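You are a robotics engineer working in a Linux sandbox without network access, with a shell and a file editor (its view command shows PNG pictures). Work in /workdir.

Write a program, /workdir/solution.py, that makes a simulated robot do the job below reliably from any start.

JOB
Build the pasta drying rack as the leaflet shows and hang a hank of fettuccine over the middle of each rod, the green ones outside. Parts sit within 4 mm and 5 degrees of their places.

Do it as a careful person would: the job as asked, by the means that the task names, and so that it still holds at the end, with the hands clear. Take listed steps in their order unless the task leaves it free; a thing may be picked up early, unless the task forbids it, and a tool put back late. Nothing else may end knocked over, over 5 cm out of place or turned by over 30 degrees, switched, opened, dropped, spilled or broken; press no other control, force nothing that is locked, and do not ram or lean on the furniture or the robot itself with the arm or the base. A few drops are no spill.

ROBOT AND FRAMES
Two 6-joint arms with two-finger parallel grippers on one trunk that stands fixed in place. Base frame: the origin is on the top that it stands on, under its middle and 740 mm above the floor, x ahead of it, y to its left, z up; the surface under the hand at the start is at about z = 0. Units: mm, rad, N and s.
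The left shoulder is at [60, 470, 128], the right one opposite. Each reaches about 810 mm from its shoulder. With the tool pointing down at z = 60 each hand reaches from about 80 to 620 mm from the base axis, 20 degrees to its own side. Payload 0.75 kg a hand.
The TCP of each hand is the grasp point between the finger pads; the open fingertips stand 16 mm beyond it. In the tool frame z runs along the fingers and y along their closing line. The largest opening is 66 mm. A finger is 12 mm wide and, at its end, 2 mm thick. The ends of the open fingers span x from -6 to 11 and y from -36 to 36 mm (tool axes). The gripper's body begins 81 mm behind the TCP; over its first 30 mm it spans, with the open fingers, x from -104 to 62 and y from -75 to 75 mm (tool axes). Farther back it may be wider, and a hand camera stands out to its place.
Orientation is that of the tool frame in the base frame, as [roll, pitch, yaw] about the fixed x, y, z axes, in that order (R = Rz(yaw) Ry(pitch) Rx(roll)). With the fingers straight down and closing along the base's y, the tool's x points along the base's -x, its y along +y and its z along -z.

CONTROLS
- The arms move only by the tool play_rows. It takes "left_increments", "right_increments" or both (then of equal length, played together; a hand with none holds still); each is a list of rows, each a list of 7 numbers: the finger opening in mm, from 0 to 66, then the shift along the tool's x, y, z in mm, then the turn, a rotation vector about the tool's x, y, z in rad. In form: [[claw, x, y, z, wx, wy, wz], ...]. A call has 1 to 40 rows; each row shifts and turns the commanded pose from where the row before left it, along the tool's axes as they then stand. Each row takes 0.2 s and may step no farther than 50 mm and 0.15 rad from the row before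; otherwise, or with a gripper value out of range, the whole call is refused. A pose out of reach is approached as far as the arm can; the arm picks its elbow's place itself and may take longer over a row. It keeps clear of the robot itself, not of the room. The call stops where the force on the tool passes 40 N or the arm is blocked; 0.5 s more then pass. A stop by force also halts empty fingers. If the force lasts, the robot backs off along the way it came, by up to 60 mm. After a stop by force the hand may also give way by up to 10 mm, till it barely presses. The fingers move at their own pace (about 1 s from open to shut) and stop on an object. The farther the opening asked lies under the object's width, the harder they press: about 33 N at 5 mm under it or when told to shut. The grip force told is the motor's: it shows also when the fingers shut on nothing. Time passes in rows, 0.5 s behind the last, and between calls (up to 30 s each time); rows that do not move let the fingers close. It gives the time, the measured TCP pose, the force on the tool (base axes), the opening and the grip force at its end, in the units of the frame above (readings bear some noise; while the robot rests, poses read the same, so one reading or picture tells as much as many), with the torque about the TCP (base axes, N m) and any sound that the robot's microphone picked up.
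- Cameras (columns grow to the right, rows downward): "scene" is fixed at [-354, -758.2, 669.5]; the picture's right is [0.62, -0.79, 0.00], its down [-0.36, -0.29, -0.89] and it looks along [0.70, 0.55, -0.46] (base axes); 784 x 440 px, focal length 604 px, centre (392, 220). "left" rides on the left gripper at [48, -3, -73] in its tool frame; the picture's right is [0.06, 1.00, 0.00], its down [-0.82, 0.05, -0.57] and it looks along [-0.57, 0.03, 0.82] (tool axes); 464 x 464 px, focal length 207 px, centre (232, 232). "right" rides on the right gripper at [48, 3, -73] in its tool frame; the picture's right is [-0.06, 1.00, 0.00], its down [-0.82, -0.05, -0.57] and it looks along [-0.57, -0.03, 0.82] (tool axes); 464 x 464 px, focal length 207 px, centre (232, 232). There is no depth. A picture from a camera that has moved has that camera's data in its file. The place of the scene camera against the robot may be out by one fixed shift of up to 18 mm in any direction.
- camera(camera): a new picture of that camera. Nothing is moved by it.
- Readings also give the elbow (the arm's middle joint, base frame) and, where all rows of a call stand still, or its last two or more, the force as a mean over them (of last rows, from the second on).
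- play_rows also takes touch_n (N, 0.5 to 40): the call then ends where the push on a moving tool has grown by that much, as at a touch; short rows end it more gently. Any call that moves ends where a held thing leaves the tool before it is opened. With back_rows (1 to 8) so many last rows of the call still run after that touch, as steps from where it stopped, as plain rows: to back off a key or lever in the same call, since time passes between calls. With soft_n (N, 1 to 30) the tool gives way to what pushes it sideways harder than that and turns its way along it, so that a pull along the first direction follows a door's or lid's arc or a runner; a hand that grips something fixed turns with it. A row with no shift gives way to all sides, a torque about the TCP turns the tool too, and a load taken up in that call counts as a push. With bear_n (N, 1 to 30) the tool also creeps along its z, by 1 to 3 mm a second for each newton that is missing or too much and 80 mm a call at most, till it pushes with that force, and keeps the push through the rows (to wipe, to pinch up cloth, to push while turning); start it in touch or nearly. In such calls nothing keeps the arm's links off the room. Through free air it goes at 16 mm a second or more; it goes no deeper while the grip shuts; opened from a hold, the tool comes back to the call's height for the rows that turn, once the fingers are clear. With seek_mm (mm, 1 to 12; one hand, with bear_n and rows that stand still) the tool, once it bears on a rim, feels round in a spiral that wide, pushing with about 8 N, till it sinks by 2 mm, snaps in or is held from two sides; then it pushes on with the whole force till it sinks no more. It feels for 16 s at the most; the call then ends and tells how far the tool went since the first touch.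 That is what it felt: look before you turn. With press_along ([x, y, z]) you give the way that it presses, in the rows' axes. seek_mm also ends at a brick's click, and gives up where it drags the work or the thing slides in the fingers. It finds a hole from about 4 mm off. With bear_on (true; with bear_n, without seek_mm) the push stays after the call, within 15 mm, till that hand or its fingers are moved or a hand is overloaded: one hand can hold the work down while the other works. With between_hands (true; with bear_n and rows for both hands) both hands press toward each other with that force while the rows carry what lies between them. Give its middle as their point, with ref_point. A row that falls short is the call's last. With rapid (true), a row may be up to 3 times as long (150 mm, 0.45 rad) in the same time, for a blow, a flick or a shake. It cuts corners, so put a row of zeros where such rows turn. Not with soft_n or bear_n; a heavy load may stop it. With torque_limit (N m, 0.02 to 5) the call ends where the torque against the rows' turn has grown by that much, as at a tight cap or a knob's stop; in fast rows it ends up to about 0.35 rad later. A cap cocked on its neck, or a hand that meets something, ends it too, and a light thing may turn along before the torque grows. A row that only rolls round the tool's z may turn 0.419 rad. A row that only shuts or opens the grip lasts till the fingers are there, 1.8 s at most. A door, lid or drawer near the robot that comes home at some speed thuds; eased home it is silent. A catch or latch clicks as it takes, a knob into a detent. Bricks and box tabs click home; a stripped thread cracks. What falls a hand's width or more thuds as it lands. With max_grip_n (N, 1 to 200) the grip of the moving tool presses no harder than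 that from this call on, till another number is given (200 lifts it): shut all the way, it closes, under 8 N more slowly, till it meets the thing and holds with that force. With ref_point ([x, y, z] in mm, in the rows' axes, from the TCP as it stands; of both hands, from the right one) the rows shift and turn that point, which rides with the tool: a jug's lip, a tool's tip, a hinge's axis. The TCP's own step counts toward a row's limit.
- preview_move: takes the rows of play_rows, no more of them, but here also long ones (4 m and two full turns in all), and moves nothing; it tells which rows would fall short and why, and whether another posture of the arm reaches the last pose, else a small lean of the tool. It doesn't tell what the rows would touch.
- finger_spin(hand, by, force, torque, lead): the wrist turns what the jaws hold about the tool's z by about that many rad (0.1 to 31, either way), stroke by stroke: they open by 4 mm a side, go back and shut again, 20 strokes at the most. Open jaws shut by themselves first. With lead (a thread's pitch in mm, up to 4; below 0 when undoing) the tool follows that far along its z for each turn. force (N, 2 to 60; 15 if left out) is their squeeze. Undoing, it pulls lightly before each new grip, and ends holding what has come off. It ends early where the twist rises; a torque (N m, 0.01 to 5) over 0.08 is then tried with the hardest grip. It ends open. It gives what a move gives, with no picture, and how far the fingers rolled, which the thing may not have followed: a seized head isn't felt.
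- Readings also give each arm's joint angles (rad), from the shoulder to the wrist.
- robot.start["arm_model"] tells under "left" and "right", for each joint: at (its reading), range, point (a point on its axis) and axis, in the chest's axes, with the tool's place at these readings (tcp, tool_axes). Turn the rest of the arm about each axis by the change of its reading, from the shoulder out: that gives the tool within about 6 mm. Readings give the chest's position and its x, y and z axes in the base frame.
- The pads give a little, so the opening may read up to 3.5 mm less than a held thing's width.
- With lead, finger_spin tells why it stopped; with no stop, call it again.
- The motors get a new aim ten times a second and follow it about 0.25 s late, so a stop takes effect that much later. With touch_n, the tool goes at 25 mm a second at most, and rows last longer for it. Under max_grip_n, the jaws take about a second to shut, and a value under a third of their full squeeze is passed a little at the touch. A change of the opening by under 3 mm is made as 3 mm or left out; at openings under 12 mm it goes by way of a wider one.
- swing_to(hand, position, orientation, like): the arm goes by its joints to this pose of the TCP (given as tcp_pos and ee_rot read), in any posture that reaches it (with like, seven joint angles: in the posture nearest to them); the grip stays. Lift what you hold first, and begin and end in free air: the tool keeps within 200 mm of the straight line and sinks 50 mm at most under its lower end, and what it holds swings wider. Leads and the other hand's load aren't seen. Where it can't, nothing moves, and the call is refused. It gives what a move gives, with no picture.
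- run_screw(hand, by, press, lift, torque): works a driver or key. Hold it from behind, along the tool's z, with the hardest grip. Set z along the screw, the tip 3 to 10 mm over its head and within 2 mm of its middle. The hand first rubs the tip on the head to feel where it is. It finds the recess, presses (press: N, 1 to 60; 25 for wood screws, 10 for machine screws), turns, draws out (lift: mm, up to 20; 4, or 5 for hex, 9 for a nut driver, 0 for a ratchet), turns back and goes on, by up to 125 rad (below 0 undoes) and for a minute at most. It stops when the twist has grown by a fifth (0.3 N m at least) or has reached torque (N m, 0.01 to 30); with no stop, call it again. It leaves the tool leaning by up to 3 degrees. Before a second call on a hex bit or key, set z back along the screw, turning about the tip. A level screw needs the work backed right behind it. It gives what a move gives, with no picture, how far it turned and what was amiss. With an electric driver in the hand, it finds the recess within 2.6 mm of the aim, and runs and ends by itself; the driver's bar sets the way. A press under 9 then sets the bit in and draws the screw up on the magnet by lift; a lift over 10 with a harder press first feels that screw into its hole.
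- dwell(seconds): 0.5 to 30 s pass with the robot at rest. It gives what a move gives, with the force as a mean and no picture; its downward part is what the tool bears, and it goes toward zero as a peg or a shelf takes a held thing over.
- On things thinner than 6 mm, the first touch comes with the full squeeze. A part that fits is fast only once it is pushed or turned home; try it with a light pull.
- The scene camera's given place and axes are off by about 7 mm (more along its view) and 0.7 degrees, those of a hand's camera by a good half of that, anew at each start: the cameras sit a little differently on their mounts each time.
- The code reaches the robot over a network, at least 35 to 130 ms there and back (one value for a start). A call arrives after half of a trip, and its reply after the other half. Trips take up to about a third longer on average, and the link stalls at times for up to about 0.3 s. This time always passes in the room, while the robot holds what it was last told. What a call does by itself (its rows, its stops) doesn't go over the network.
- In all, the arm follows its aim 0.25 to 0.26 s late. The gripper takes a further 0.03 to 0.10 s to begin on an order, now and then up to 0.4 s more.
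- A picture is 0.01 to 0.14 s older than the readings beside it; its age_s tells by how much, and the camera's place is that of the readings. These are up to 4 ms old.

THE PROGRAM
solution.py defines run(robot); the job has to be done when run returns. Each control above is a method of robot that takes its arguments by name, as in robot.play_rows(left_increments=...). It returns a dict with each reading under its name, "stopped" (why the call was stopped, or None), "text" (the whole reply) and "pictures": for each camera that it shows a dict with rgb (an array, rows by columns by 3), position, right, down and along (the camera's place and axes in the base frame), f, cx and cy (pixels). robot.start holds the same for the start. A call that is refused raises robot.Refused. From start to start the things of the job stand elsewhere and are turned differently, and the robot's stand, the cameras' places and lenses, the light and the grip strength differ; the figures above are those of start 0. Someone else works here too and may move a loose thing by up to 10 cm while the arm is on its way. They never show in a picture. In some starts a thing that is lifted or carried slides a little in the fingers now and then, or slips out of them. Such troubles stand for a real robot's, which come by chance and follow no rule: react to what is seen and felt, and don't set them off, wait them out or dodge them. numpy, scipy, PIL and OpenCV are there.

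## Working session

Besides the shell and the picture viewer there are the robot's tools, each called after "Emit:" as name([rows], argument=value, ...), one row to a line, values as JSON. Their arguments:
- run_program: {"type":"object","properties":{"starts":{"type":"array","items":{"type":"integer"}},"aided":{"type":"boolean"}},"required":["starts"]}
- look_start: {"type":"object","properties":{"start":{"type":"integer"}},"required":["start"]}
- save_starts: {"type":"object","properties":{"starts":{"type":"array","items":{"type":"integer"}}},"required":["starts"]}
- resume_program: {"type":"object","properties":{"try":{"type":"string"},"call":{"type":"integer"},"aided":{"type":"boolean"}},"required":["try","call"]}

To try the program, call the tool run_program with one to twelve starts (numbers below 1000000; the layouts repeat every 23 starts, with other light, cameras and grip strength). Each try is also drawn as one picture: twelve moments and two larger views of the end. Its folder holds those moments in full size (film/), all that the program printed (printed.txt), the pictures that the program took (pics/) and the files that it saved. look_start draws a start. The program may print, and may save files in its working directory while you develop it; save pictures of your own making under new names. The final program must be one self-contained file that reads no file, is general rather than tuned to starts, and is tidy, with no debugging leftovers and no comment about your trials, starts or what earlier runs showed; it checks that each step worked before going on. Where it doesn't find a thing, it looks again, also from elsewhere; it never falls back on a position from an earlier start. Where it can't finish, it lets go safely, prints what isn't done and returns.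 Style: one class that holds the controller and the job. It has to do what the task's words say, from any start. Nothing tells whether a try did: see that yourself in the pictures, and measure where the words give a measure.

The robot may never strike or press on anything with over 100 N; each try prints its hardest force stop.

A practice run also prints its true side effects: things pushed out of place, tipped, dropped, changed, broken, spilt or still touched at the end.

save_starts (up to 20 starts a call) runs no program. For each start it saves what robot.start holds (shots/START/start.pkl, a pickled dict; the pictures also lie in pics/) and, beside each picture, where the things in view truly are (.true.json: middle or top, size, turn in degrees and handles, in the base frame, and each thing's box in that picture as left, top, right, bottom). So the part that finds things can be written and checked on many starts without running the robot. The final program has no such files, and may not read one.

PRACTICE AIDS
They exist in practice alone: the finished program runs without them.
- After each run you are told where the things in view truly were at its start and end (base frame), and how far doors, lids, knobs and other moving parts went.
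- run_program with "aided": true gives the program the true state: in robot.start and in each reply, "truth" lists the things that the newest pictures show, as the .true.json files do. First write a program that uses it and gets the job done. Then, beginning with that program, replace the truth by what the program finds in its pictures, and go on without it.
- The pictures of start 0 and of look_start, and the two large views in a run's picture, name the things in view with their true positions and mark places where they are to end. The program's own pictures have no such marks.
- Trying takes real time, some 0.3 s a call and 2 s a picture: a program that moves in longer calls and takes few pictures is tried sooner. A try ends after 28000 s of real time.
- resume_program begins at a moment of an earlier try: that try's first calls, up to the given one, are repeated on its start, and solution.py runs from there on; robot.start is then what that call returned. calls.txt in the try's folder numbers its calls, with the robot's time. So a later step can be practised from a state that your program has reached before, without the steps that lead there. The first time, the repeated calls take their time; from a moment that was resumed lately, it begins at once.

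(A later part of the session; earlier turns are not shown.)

View /workdir/v/m.png

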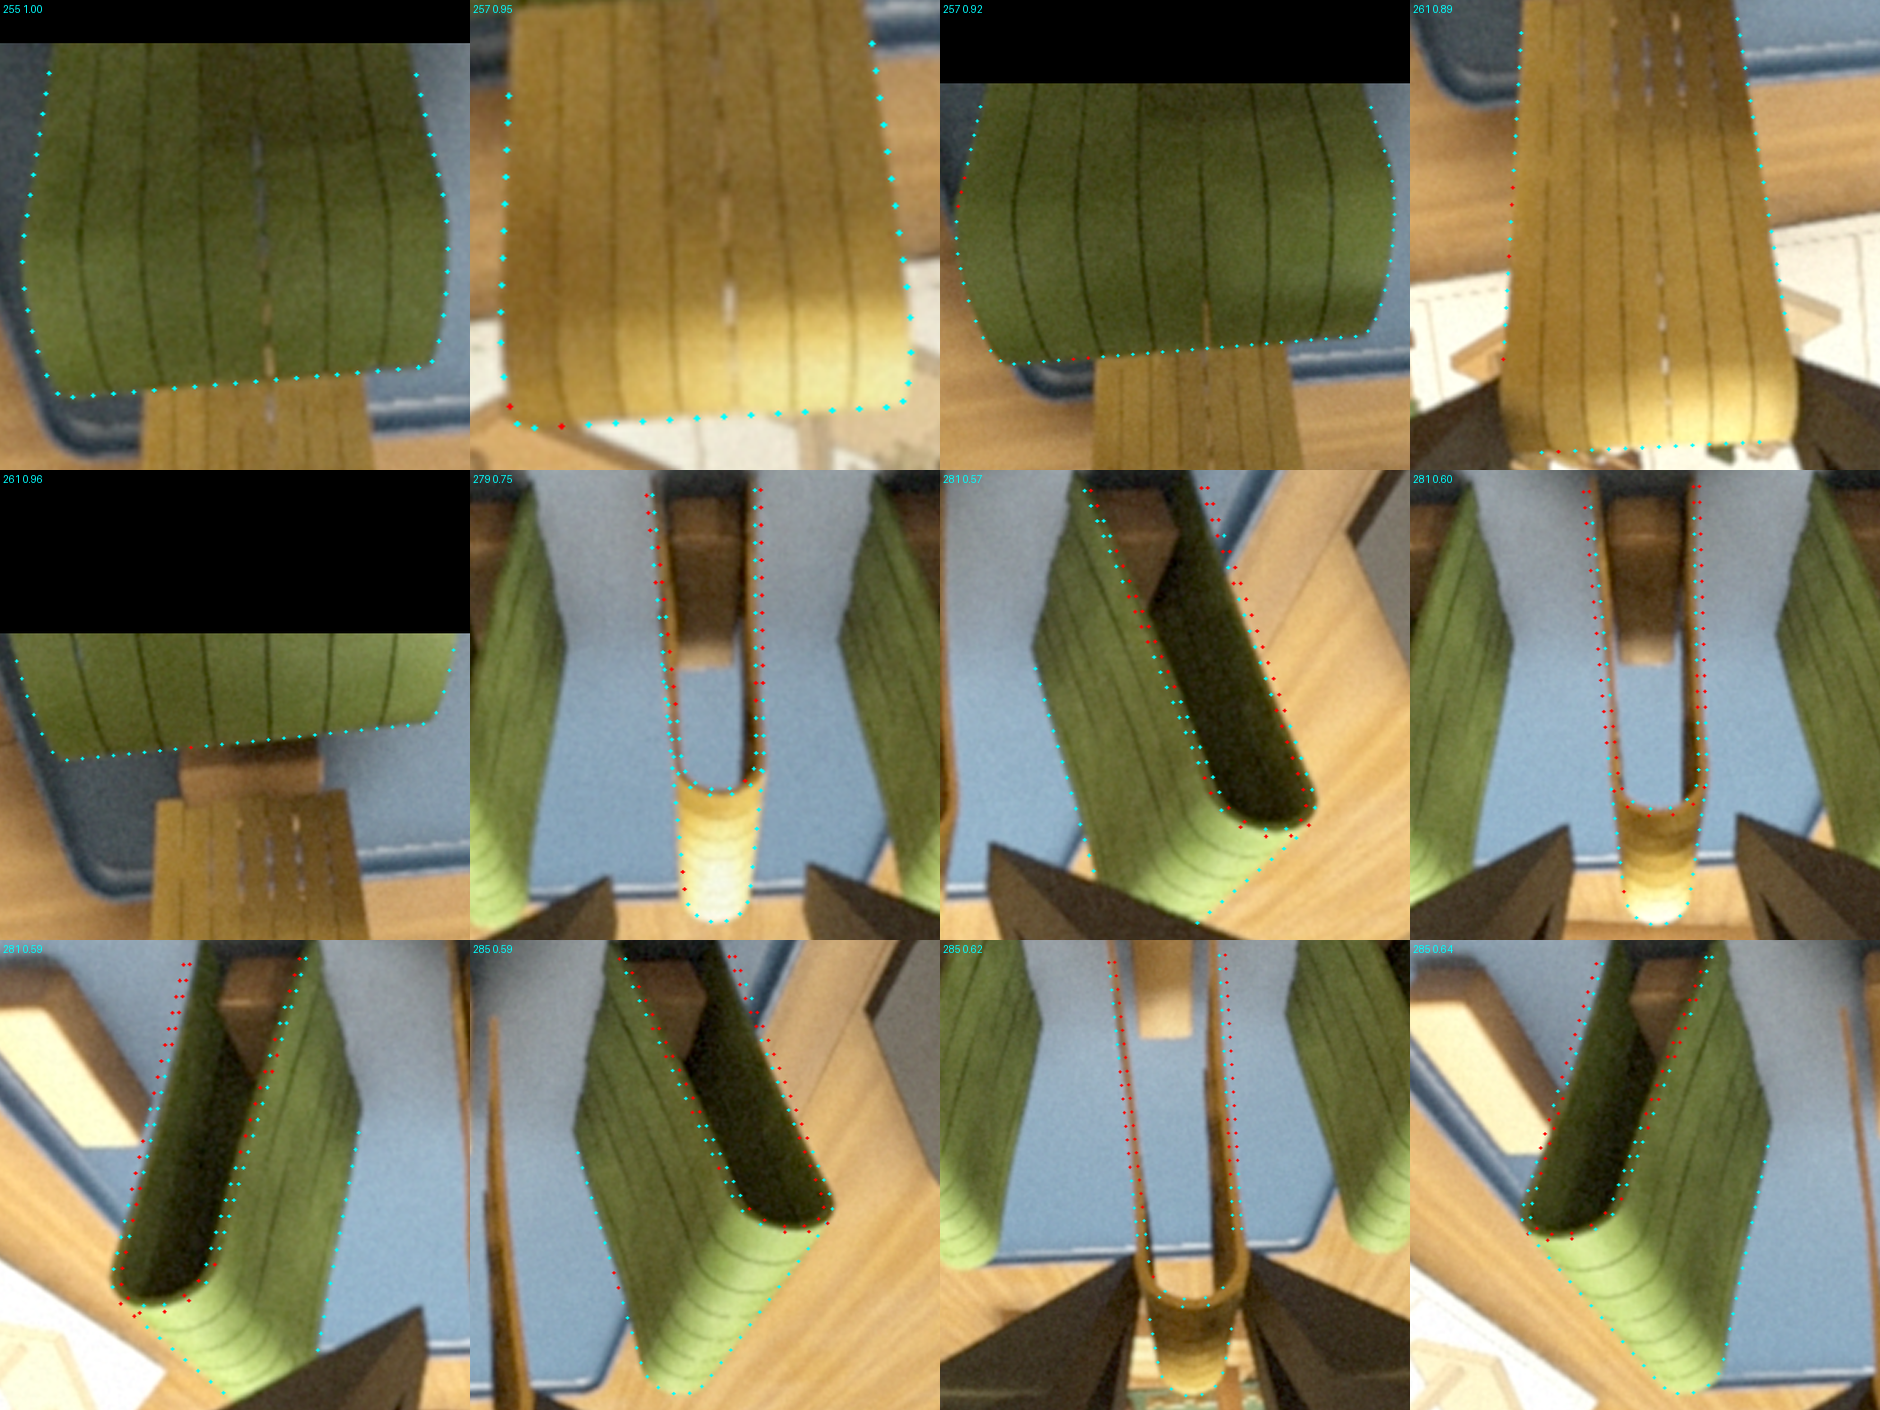

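```bash
cd /workdir && ls && wc -l src/*.py *.py && cat src/a_geom.py src/b_arm.py
```

```text
__pycache__
build.sh
cal0.pkl
cal0.py
cal1.pkl
cal1.py
cal2.py
dev.py
ed.py
exp_job.py
exp_post.py
fing.pkl
fing.py
fr.py
fr2.py
kin.py
kin0.py
lay.py
mont.py
mv.py
mv2.py
mv3.py
pics
plan0.py
rack.py
reach.py
runs
shape.py
shots
solution.py
src
start0
t.py
v
vis0.py
   234 src/a_geom.py
   186 src/b_arm.py
   159 src/c_vision.py
   385 src/d_core.py
    95 src/e_plan.py
   114 src/f_job.py
    15 cal0.py
    35 cal1.py
    51 cal2.py
    79 dev.py
     7 ed.py
    25 exp_job.py
    39 exp_post.py
    49 fing.py
    15 fr.py
    17 fr2.py
    39 kin.py
    24 kin0.py
    10 lay.py
    11 mont.py
     7 mv.py
     9 mv2.py
    26 mv3.py
    35 plan0.py
  1173 rack.py
    33 reach.py
    43 shape.py
    30 solution.py
    21 t.py
   138 vis0.py
  3104 total
"""Builds the pasta drying rack and hangs the fettuccine on it.

The hand cameras do all the measuring: edge models of the parts are fitted to each
picture, and one Kalman filter holds the parts' poses together with the errors of the
arms and of the camera mounts. Units are mm and rad; poses are 4 x 4 matrices, and small
motions are twists (shift, turn).
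"""
from types import SimpleNamespace as Record

import cv2
import numpy as np
from scipy.spatial.transform import Rotation

X, Y, Z = np.eye(3)
DEG = np.pi / 180
norm = np.linalg.norm


# ---------------------------------------------------------------- rigid motions

def rot_x(a):
    c, s = np.cos(a), np.sin(a)
    return np.array([[1, 0, 0], [0, c, -s], [0, s, c]])


def rot_y(a):
    c, s = np.cos(a), np.sin(a)
    return np.array([[c, 0, s], [0, 1, 0], [-s, 0, c]])


def rot_z(a):
    c, s = np.cos(a), np.sin(a)
    return np.array([[c, -s, 0], [s, c, 0], [0, 0, 1]])


def pose(R=np.eye(3), p=(0, 0, 0)):
    T = np.eye(4)
    T[:3, :3], T[:3, 3] = R, p
    return T


def shift(p):
    return pose(p=p)


def inverse(T):
    return pose(T[:3, :3].T, -T[:3, :3].T @ T[:3, 3])


def apply(T, points):
    return points @ T[:3, :3].T + T[:3, 3]


def motion(twist):
    return pose(Rotation.from_rotvec(twist[3:]).as_matrix(), twist[:3])


def twist_between(A, B):
    D = inverse(A) @ B
    return np.r_[D[:3, 3], Rotation.from_matrix(D[:3, :3]).as_rotvec()]


def adjoint(T):
    R = T[:3, :3]
    return np.block([[R, np.cross(T[:3, 3], R.T).T], [np.zeros((3, 3)), R]])


def unit(v):
    return v / np.maximum(norm(v, axis=-1, keepdims=True), 1e-9)


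def level_pose(p, along):
    """The pose at p whose x runs along the given way and whose y is level."""
    x = unit(along)
    y = unit(np.cross(Z, x))
    return pose(np.c_[x, y, np.cross(x, y)], p)


def tilt_of(T):
    return np.arccos(np.clip(T[2, 2], -1, 1))


def spread(T, level, height, tilt, yaw):
    """Covariance, in the axes of pose T, of deviations given in the base's axes."""
    R = np.kron(np.eye(2), T[:3, :3])
    return R.T @ np.diag(np.square([level, level, height, tilt * DEG, tilt * DEG, yaw * DEG])) @ R


# ---------------------------------------------------------------- part models

def box(x, y, z):
    return np.sort(np.array([x, y, z], float), axis=1).T


def creases(boxes):
    """The edges of a union of axis-parallel boxes."""
    grid = [np.unique(boxes[:, :, a]) for a in range(3)]
    cells = np.stack(np.meshgrid(*[(g[1:] + g[:-1]) / 2 for g in grid], indexing="ij"), -1)[..., None, :]
    full = np.pad(((cells > boxes[:, 0]) & (cells < boxes[:, 1])).all(-1).any(-1), 1).astype(int)
    edges = []
    for a in range(3):
        b, c = (a + 1) % 3, (a + 2) % 3
        f = full.transpose(a, b, c)
        crease = (f[:, 1:, 1:] + f[:, 1:, :-1] + f[:, :-1, 1:] + f[:, :-1, :-1]) % 2
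        change = np.diff(crease, axis=0)
        for j, k in zip(*np.nonzero(crease.any(0))):
            for ends in zip(np.flatnonzero(change[:, j, k] > 0), np.flatnonzero(change[:, j, k] < 0)):
                edge = np.zeros((2, 3))
                edge[:, a], edge[:, b], edge[:, c] = grid[a][list(ends)], grid[b][j], grid[c][k]
                edges.append(edge)
    return np.array(edges)


def prism(profile, x0, x1, rims=True, smooth=True):
    """Edges of a (y, z) profile drawn out along x, as (ends, face normals, smooth)."""
    step = np.diff(profile, axis=0)
    normals = unit(np.c_[np.zeros(len(step)), step[:, 1], -step[:, 0]])
    edges = []
    for i, normal in enumerate(normals):
        if i or np.allclose(profile[0], profile[-1]):
            edges.append(([[x0, *profile[i]], [x1, *profile[i]]], [normals[i - 1], normal], smooth))
        for x, face in ((x0, -X), (x1, X)) if rims else ():
            edges.append(([[x, *profile[i]], [x, *profile[i + 1]]], [normal, face], False))
    return edges


def circle(radius, start=0.0, end=360.0, sides=16):
    angles = np.linspace(start, end, sides + 1) * DEG
    return radius * np.c_[np.cos(angles), np.sin(angles)]


def model(boxes, edges=None, convex=True):
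    """A shape: boxes that fill it, and the edges that a camera may see of it."""
    boxes = np.array(boxes)
    if edges is None:
        edges, convex = [(edge, [Z, -Z], False) for edge in creases(boxes)], False
    ends, normals, smooth = (np.array(column) for column in zip(*edges))
    return Record(boxes=boxes, ends=ends.astype(float), normals=normals, smooth=smooth, convex=convex,
                  radius=norm(np.abs(boxes).max((0, 1))), girth=np.median(np.ptp(boxes, axis=(0, 1))))


POST_X = 95.0
NOTCH_Y = (-80.0, -30.0, 30.0, 80.0)


def base_model(hole=11.3):
    z, y = (-12, 12), (-hole, hole)
    boxes = [box((-POST_X + hole, POST_X - hole), (-75, 75), z), box((-125, 125), (-75, 75), (-12, -8))]
    for s in (1, -1):
        boxes += [box((-125, 125), (s * hole, s * 75), z), box((s * (POST_X + hole), s * 125), (-75, 75), z)]
    return model(boxes)


def square(half, z):
    """The rim of a square hole in a level face."""
    return [([(out + along) * half + Z * z, (out - along) * half + Z * z], [Z * np.sign(z)] * 2, False)
            for out, along in ((X, Y), (-X, Y), (Y, X), (-Y, X))]


def post_model(tenon=6.9, shoulder=69.0, half=10.95):
    return model([box((-half, half), (-half, half), (-97, shoulder)), box((-tenon, tenon), (-tenon, tenon), (60, 97))])


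def bar_model(hole=7.35, notch=6.35, depth=11.9, lip=2.1, flare=2.0, inner=30.1, outer=80.3, side=11.9, low=-12.6, end=98.0):
    floor, top = 13 - depth, []
    boxes = [box((-side, side), (s * hole, s * end), (low, floor)) for s in (1, -1)]
    boxes += [box((s * hole, s * side), (-hole, hole), (low, 13)) for s in (1, -1)]
    for y in (outer, inner, -inner, -outer):
        wall = np.array([(notch + flare, 13), (notch, 13 - lip), (notch, floor)])
        top += [*(wall + [y, 0]), *(wall[::-1] * [-1, 1] + [y, 0])]
    for s in (1, -1):
        for inset, z in ((notch, 13 - lip), (notch + flare, 13)):
            spans = (hole, inner - inset), (inner + inset, outer - inset), (outer + inset, end)
            boxes += [box((-side, side), (s * y0, s * y1), (floor, z)) for y0, y1 in spans]
    profile = np.array([(end, low), (end, 13), *top, (-end, 13), (-end, low), (end, low)])
    edges = prism(profile, -side, side, smooth=False) + square(hole, 13) + square(hole, low)
    return model(boxes, edges, convex=False)


def rod_model(shaft=6.0, neck=111.0):
    edges = prism(circle(shaft, sides=32), -neck, neck, rims=False)
    boxes = [box((-neck, neck), (-6, 6), (-6, 6))]
    for x0, x1 in ((-121, -neck), (neck, 121)):
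        edges += prism(circle(9.0, sides=12), x0, x1)
        boxes.append(box((x0, x1), (-9, 9), (-9, 9)))
    return model(boxes, edges)


def hank_model(bend=8.7, foot=15.0, half=25.0, wall=1.5, low=-48.0):
    def profile(inset):
        arch = circle(bend - inset, 4, 176, 6) + [0, 55 - bend]
        return np.vstack([[foot - inset, low], arch, [inset - foot, low]])
    lining = [(ends, [faces[1]] * 2, False) for ends, faces, smooth in prism(profile(wall), -half, half) if not smooth]
    boxes = [box((-25, 25), (-w, w), z) for w, z in ((9.5, (25, 55)), (12, (-15, 25)), (15, (-55, -15)))]
    return model(boxes, prism(profile(0), -half, half) + lining)


def tray_model(length, width, top, fittings, rim=9.0, foot=2.5, corner=16.0):
    """A tray is fitted by its outline alone: the rim's far sides and the foot's near ones."""
    x, y = length / 2, width / 2
    edges = []
    for out, along, reach, span in ((X, Y, x, y), (-X, Y, x, y), (Y, X, y, x), (-Y, X, y, x)):
        side = np.outer((-1, 1), along * (span - corner))
        face = unit(out * rim - Z * foot)
        edges.append((side + out * reach + Z * (rim - top / 2), [face, Z], True))
        edges.append((side + out * (reach - foot) - Z * top / 2, [face, -Z], True))
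    boxes = [box((-x, x), (-y, y), (0, 4))] + fittings
    for s in (1, -1):
        boxes += [box((s * (x - 6), s * x), (-y, y), (0, rim)), box((-x, x), (s * (y - 6), s * y), (0, rim))]
    return model(np.array(boxes) - Z * top / 2, edges)


ROD_TRAY_FITTINGS = ([box((x - 5, x + 5), (-115, 54), (4, 16)) for x in (-95, 95)]
                     + [box((x - 17, x + 17), (75, 109), (4, 22)) for x in (-20, 75)])
PASTA_TRAY_FITTINGS = [box((42, 78), (y - 9, y + 9), (4, 24)) for y in (-90, -30, 30, 90)]
MODELS = {"base": base_model(), "post": post_model(), "bar": bar_model(), "rod": rod_model(),
          "yellow hank": hank_model(), "green hank": hank_model(),
          "rod tray": tray_model(270, 250, 22, ROD_TRAY_FITTINGS),
          "pasta tray": tray_model(250, 250, 24, PASTA_TRAY_FITTINGS)}


def hidden(boxes, eye, points):
    """Which of the points one of the boxes hides from the eye."""
    ray = points - eye
    ray = np.where(np.abs(ray) < 1e-9, 1e-9, ray)[:, None]
    t0, t1 = (boxes[:, 0] + 0.05 - eye) / ray, (boxes[:, 1] - 0.05 - eye) / ray
    enter, leave = np.minimum(t0, t1).max(-1), np.maximum(t0, t1).min(-1)
    return ((enter < leave) & (leave > 0) & (enter < 1)).any(1)


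def distance(boxes, points):
    """Signed distance of each point from the nearest of the boxes."""
    d = np.maximum(boxes[:, 0] - points[:, None], points[:, None] - boxes[:, 1])
    return (norm(np.maximum(d, 0), axis=-1) + np.minimum(d.max(-1), 0)).min(1)


# ---------------------------------------------------------------- the arms

UPPER_ARM = np.array([59.55, 0, 300])
FOREARM, HAND = 300.0, 199.72
JOINT_AXES = (Z, Y, Y, Z, Y, Z)
JOINT_TURNS = (rot_z, rot_y, rot_y, rot_z, rot_y, rot_z)
JOINT_LOW = np.array([-1.29, -1.5, 0.45, -2.9, 0.3, -2.9])
JOINT_HIGH = np.array([1.29, 1.17, 2.85, 2.9, 2.0, 2.9])


def chain(shoulder, q):
    """The tool's pose, the joints' axes and places, and the links' orientations."""
    R, p = np.eye(3), shoulder
    axes, places, links = [], [], []
    for turn, axis, angle, link in zip(JOINT_TURNS, JOINT_AXES, q, (0 * Z, UPPER_ARM, 0 * Z, FOREARM * Z, 0 * Z, HAND * Z)):
        axes.append(R @ axis)
        places.append(p)
        R = R @ turn(angle)
        p = p + R @ link
        links.append(R)
    return pose(R, p), np.array(axes), np.array(places), links


def forward(shoulder, q):
    return chain(shoulder, q)[0]


def joint_twists(shoulder, q):
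    _, axes, places, _ = chain(shoulder, q)
    return np.vstack([np.cross(places, axes).T, axes.T])


def tool_twists(shoulder, q):
    return adjoint(inverse(forward(shoulder, q))) @ joint_twists(shoulder, q)


def gravity_torques(shoulder, q):
    """Roughly the torque (N m) that the arm's own weight puts on each joint."""
    T, axes, places, _ = chain(shoulder, q)
    weights = ((2, 8.0, (places[1] + places[2]) / 2), (4, 9.0, (places[2] + places[4]) / 2),
               (6, 8.0, (places[4] + T[:3, 3]) / 2))
    return sum((np.arange(6) < joints) * -force * np.cross(axes, at - places)[:, 2]
               for joints, force, at in weights) / 1000


def solve(shoulder, T):
    """Joint angles (elbow up, wrist bent down) for a tool pose, or None if out of reach."""
    wrist = T[:3, 3] - HAND * T[:3, 2] - shoulder
    upper, lean = norm(UPPER_ARM), np.arctan2(UPPER_ARM[0], UPPER_ARM[2])
    cosine = (wrist @ wrist - upper ** 2 - FOREARM ** 2) / (2 * upper * FOREARM)
    if abs(cosine) > 1:
        return None
    bend, waist = np.arccos(cosine), np.arctan2(wrist[1], wrist[0])
    lift = (np.arctan2(norm(wrist[:2]), wrist[2]) - lean
            - np.arctan2(FOREARM * np.sin(bend), upper + FOREARM * cosine))
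    W = (rot_z(waist) @ rot_y(lift + bend + lean)).T @ T[:3, :3]
    q = np.array([waist, lift, bend + lean, np.arctan2(W[1, 2], W[0, 2]),
                  np.arccos(np.clip(W[2, 2], -1, 1)), np.arctan2(W[2, 1], -W[2, 0])])
    return q if (q > JOINT_LOW).all() and (q < JOINT_HIGH).all() else None


def strain(q):
    """Zero in an easy posture; grows near full stretch, a straight wrist and the joints' ends."""
    room = np.minimum(q - JOINT_LOW, JOINT_HIGH - q) / [0.1, 0.2, 0.45, 0.5, 0.55, 0.4]
    return np.square(np.maximum(1 - room, 0)).sum()


def beads(a, b, radius, end_radius=None):
    """Balls (x, y, z, radius) strung from a to b."""
    a, b = np.r_[a, radius], np.r_[b, end_radius or radius]
    return np.linspace(a, b, int(norm(b[:3] - a[:3]) / (0.55 * (a[3] + b[3]))) + 2)


def finger_balls():
    rows = []
    for z, x0, x1, gap, radius in ((14.7, -3.5, 5, 0, 1.3), (11, -4, 5, 0.4, 1.8), (6, -5, 5, 0.9, 2.7),
                                   (0, -6, 5, 1.5, 3.8), (-8, -7.5, 6, 2.3, 5.4), (-18, -9, 7.5, 3.3, 7.4),
                                   (-31, -11, 11, 4.6, 10), (-47, -15, 17, 6, 12), (-66, -10, 11, 7, 12)):
        rows.append(beads((x0, gap + radius, z), (x1, gap + radius, z), radius))
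    return np.vstack(rows)


FINGER_BALLS = finger_balls()
BODY_BALLS = np.vstack([beads((x, -63, -90), (x, 63, -90), 13) for x in (-5, 8)]
                       + [beads((25, 0, -86), (51, 0, -83), 8, 13)]
                       + [beads((-40, y, -122), (-86, y, -120), 21) for y in (-8, 8)]
                       + [beads((0, y, -125), (0, y, -200), 30) for y in (-8, 8)])
TRUNK_BALLS = beads((0, 0, 10), (-25, 0, 170), 62, 45)


def gripper_balls(opening):
    finger = FINGER_BALLS + [0, opening / 2, 0, 0]
    return np.vstack([finger, finger * [1, -1, 1, 1], BODY_BALLS])


def moved(T, balls):
    return np.c_[apply(T, balls[:, :3]), balls[:, 3]]


def link_balls(shoulder, q):
    _, _, places, links = chain(shoulder, q)
    knee = shoulder + links[1][:, 2] * UPPER_ARM[2]
    return np.vstack([beads(shoulder, knee, 38), beads(knee, places[2], 48), beads(places[2], places[4], 40)])


def foot_balls(shoulder):
    plate = [[*(shoulder[:2] + at), 0, 25] for at in circle(85.0, sides=20)]
    return np.vstack([beads(shoulder * [1, 1, 0.2], shoulder, 68, 60), plate])


def part_balls(shape):
    """Small balls along the edges of a shape's boxes, for the clearance of a carried part."""
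    corners = [np.meshgrid(*[np.linspace(lo + 1, hi - 1, int((hi - lo) / 11) + 2) for lo, hi in b.T]) for b in shape.boxes]
    points = np.vstack([np.stack(c, -1).reshape(-1, 3) for c in corners])
    points = points[np.unique(np.rint(points / 7), axis=0, return_index=True)[1]]
    return np.c_[points, np.ones(len(points))]


def gap_between(balls, others):
    d = np.square(balls[:, :3]).sum(1)[:, None] + np.square(others[:, :3]).sum(1) - 2 * balls[:, :3] @ others[:, :3].T
    return (np.sqrt(np.maximum(d, 0)) - balls[:, 3:] - others[:, 3]).min()


def gap_to_solids(balls, solids, far=60.0):
    """The least gap between the balls and the (boxes, pose) solids, up to `far`."""
    gap = far
    for boxes, T in solids:
        local = (balls[:, :3] - T[:3, 3]) @ T[:3, :3]
        outside = np.maximum(boxes[:, 0].min(0) - local, local - boxes[:, 1].max(0)).max(1) - balls[:, 3]
        near = outside < gap
        if near.any():
            gap = min(gap, (distance(boxes, local[near]) - balls[near, 3]).min())
    return gap


# ---------------------------------------------------------------- grasps

def grasp(point, turn, lean, flip, width, spare, cost, depth=8.0, roll=0.0, drop=0.0):
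    """A grasp in the part's axes. The tool comes from above, turned about the part's z and
    leaning about its closing line; `point` lies `depth` beyond the TCP, between the fingertips."""
    R = rot_x(roll * DEG) @ rot_z(turn * DEG) @ rot_y((180 - lean) * DEG) @ rot_z(flip * np.pi)
    return Record(tool=pose(R, point) @ shift(-depth * Z), width=width, opening=min(width + spare, 66.0),
                  cost=cost, drop=drop)


def list_grasps(kind):
    ways = [(lean, flip) for lean in (0, 15, 30, 45, 60, 75, 90) for flip in (0, 1)]
    found = []
    if kind == "post":
        for lean, flip in ways:
            for z in {0: (55,), 15: (55,), 30: (45, 30), 45: (30, 5), 60: (20, -15), 75: (10, -20), 90: (10, -20)}[lean]:
                found += [grasp(z * Z, turn, lean, flip, 22, 20, abs(lean - 45) / 60 + 0.3 * flip + z / 100, 7)
                          for turn in (0, 90, 180, 270)]
    elif kind == "bar":
        for lean, flip in ways[:10]:
            found += [grasp(3 * Z, turn, lean, flip, 24, 16, lean / 60 + 0.3 * flip) for turn in (90, 270)]
            found += [grasp(10 * Z, turn, lean, flip, 47, 7, 0.8 + lean / 60 + 0.3 * flip, 10) for turn in (0, 180)]
    elif kind == "rod":
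        for lean, flip in ways[:10]:
            found += [grasp(0 * Z, turn, lean, flip, 12, 16, (lean + abs(roll)) / 60 + 0.3 * flip, 6, roll)
                      for turn in (0, 180) for roll in (-30, -15, 0, 15, 30)]
    else:
        for lean, flip in ways:
            found += [grasp(40 * Z, turn, lean, flip, 18, 16, abs(lean - 15) / 90 + 0.3 * flip) for turn in (0, 180)]
            found += [grasp(51 * Z, turn, lean, flip, 50, 16, 1.5 + lean / 90 + 0.3 * flip, 10, drop=12)
                      for turn in (90, 270)]
    return found


def twins(kind):
    """The turns that map a part onto itself."""
    turns = [rot_z(a * DEG) for a in ((0, 90, 180, 270) if kind == "post" else (0, 180))]
    if kind == "rod":
        turns = [R @ rot_x(a * DEG) for R in turns for a in range(-60, 61, 15)]
    return [pose(R) for R in turns]


GRASPS = {kind: list_grasps(kind) for kind in ("post", "bar", "rod", "yellow hank", "green hank")}
BACK_OFF, LIFT = 50.0, 40.0
HANK_FIT = Record(tips=np.array([-55 * Z]), depth=108.0, rise=120.0, play=3.0, grip=5)
FITS = {"post": Record(tips=np.array([-97 * Z]), depth=20.0, rise=48.0, play=0.5, grip=200),
        "bar": Record(tips=np.array([-13 * Z]), depth=28.0, rise=52.0, play=0.8, grip=200),
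        "rod": Record(tips=np.array([95 * X, -95 * X]), depth=12.0, rise=36.0, play=1.6, grip=200),
        "yellow hank": HANK_FIT, "green hank": HANK_FIT}
```

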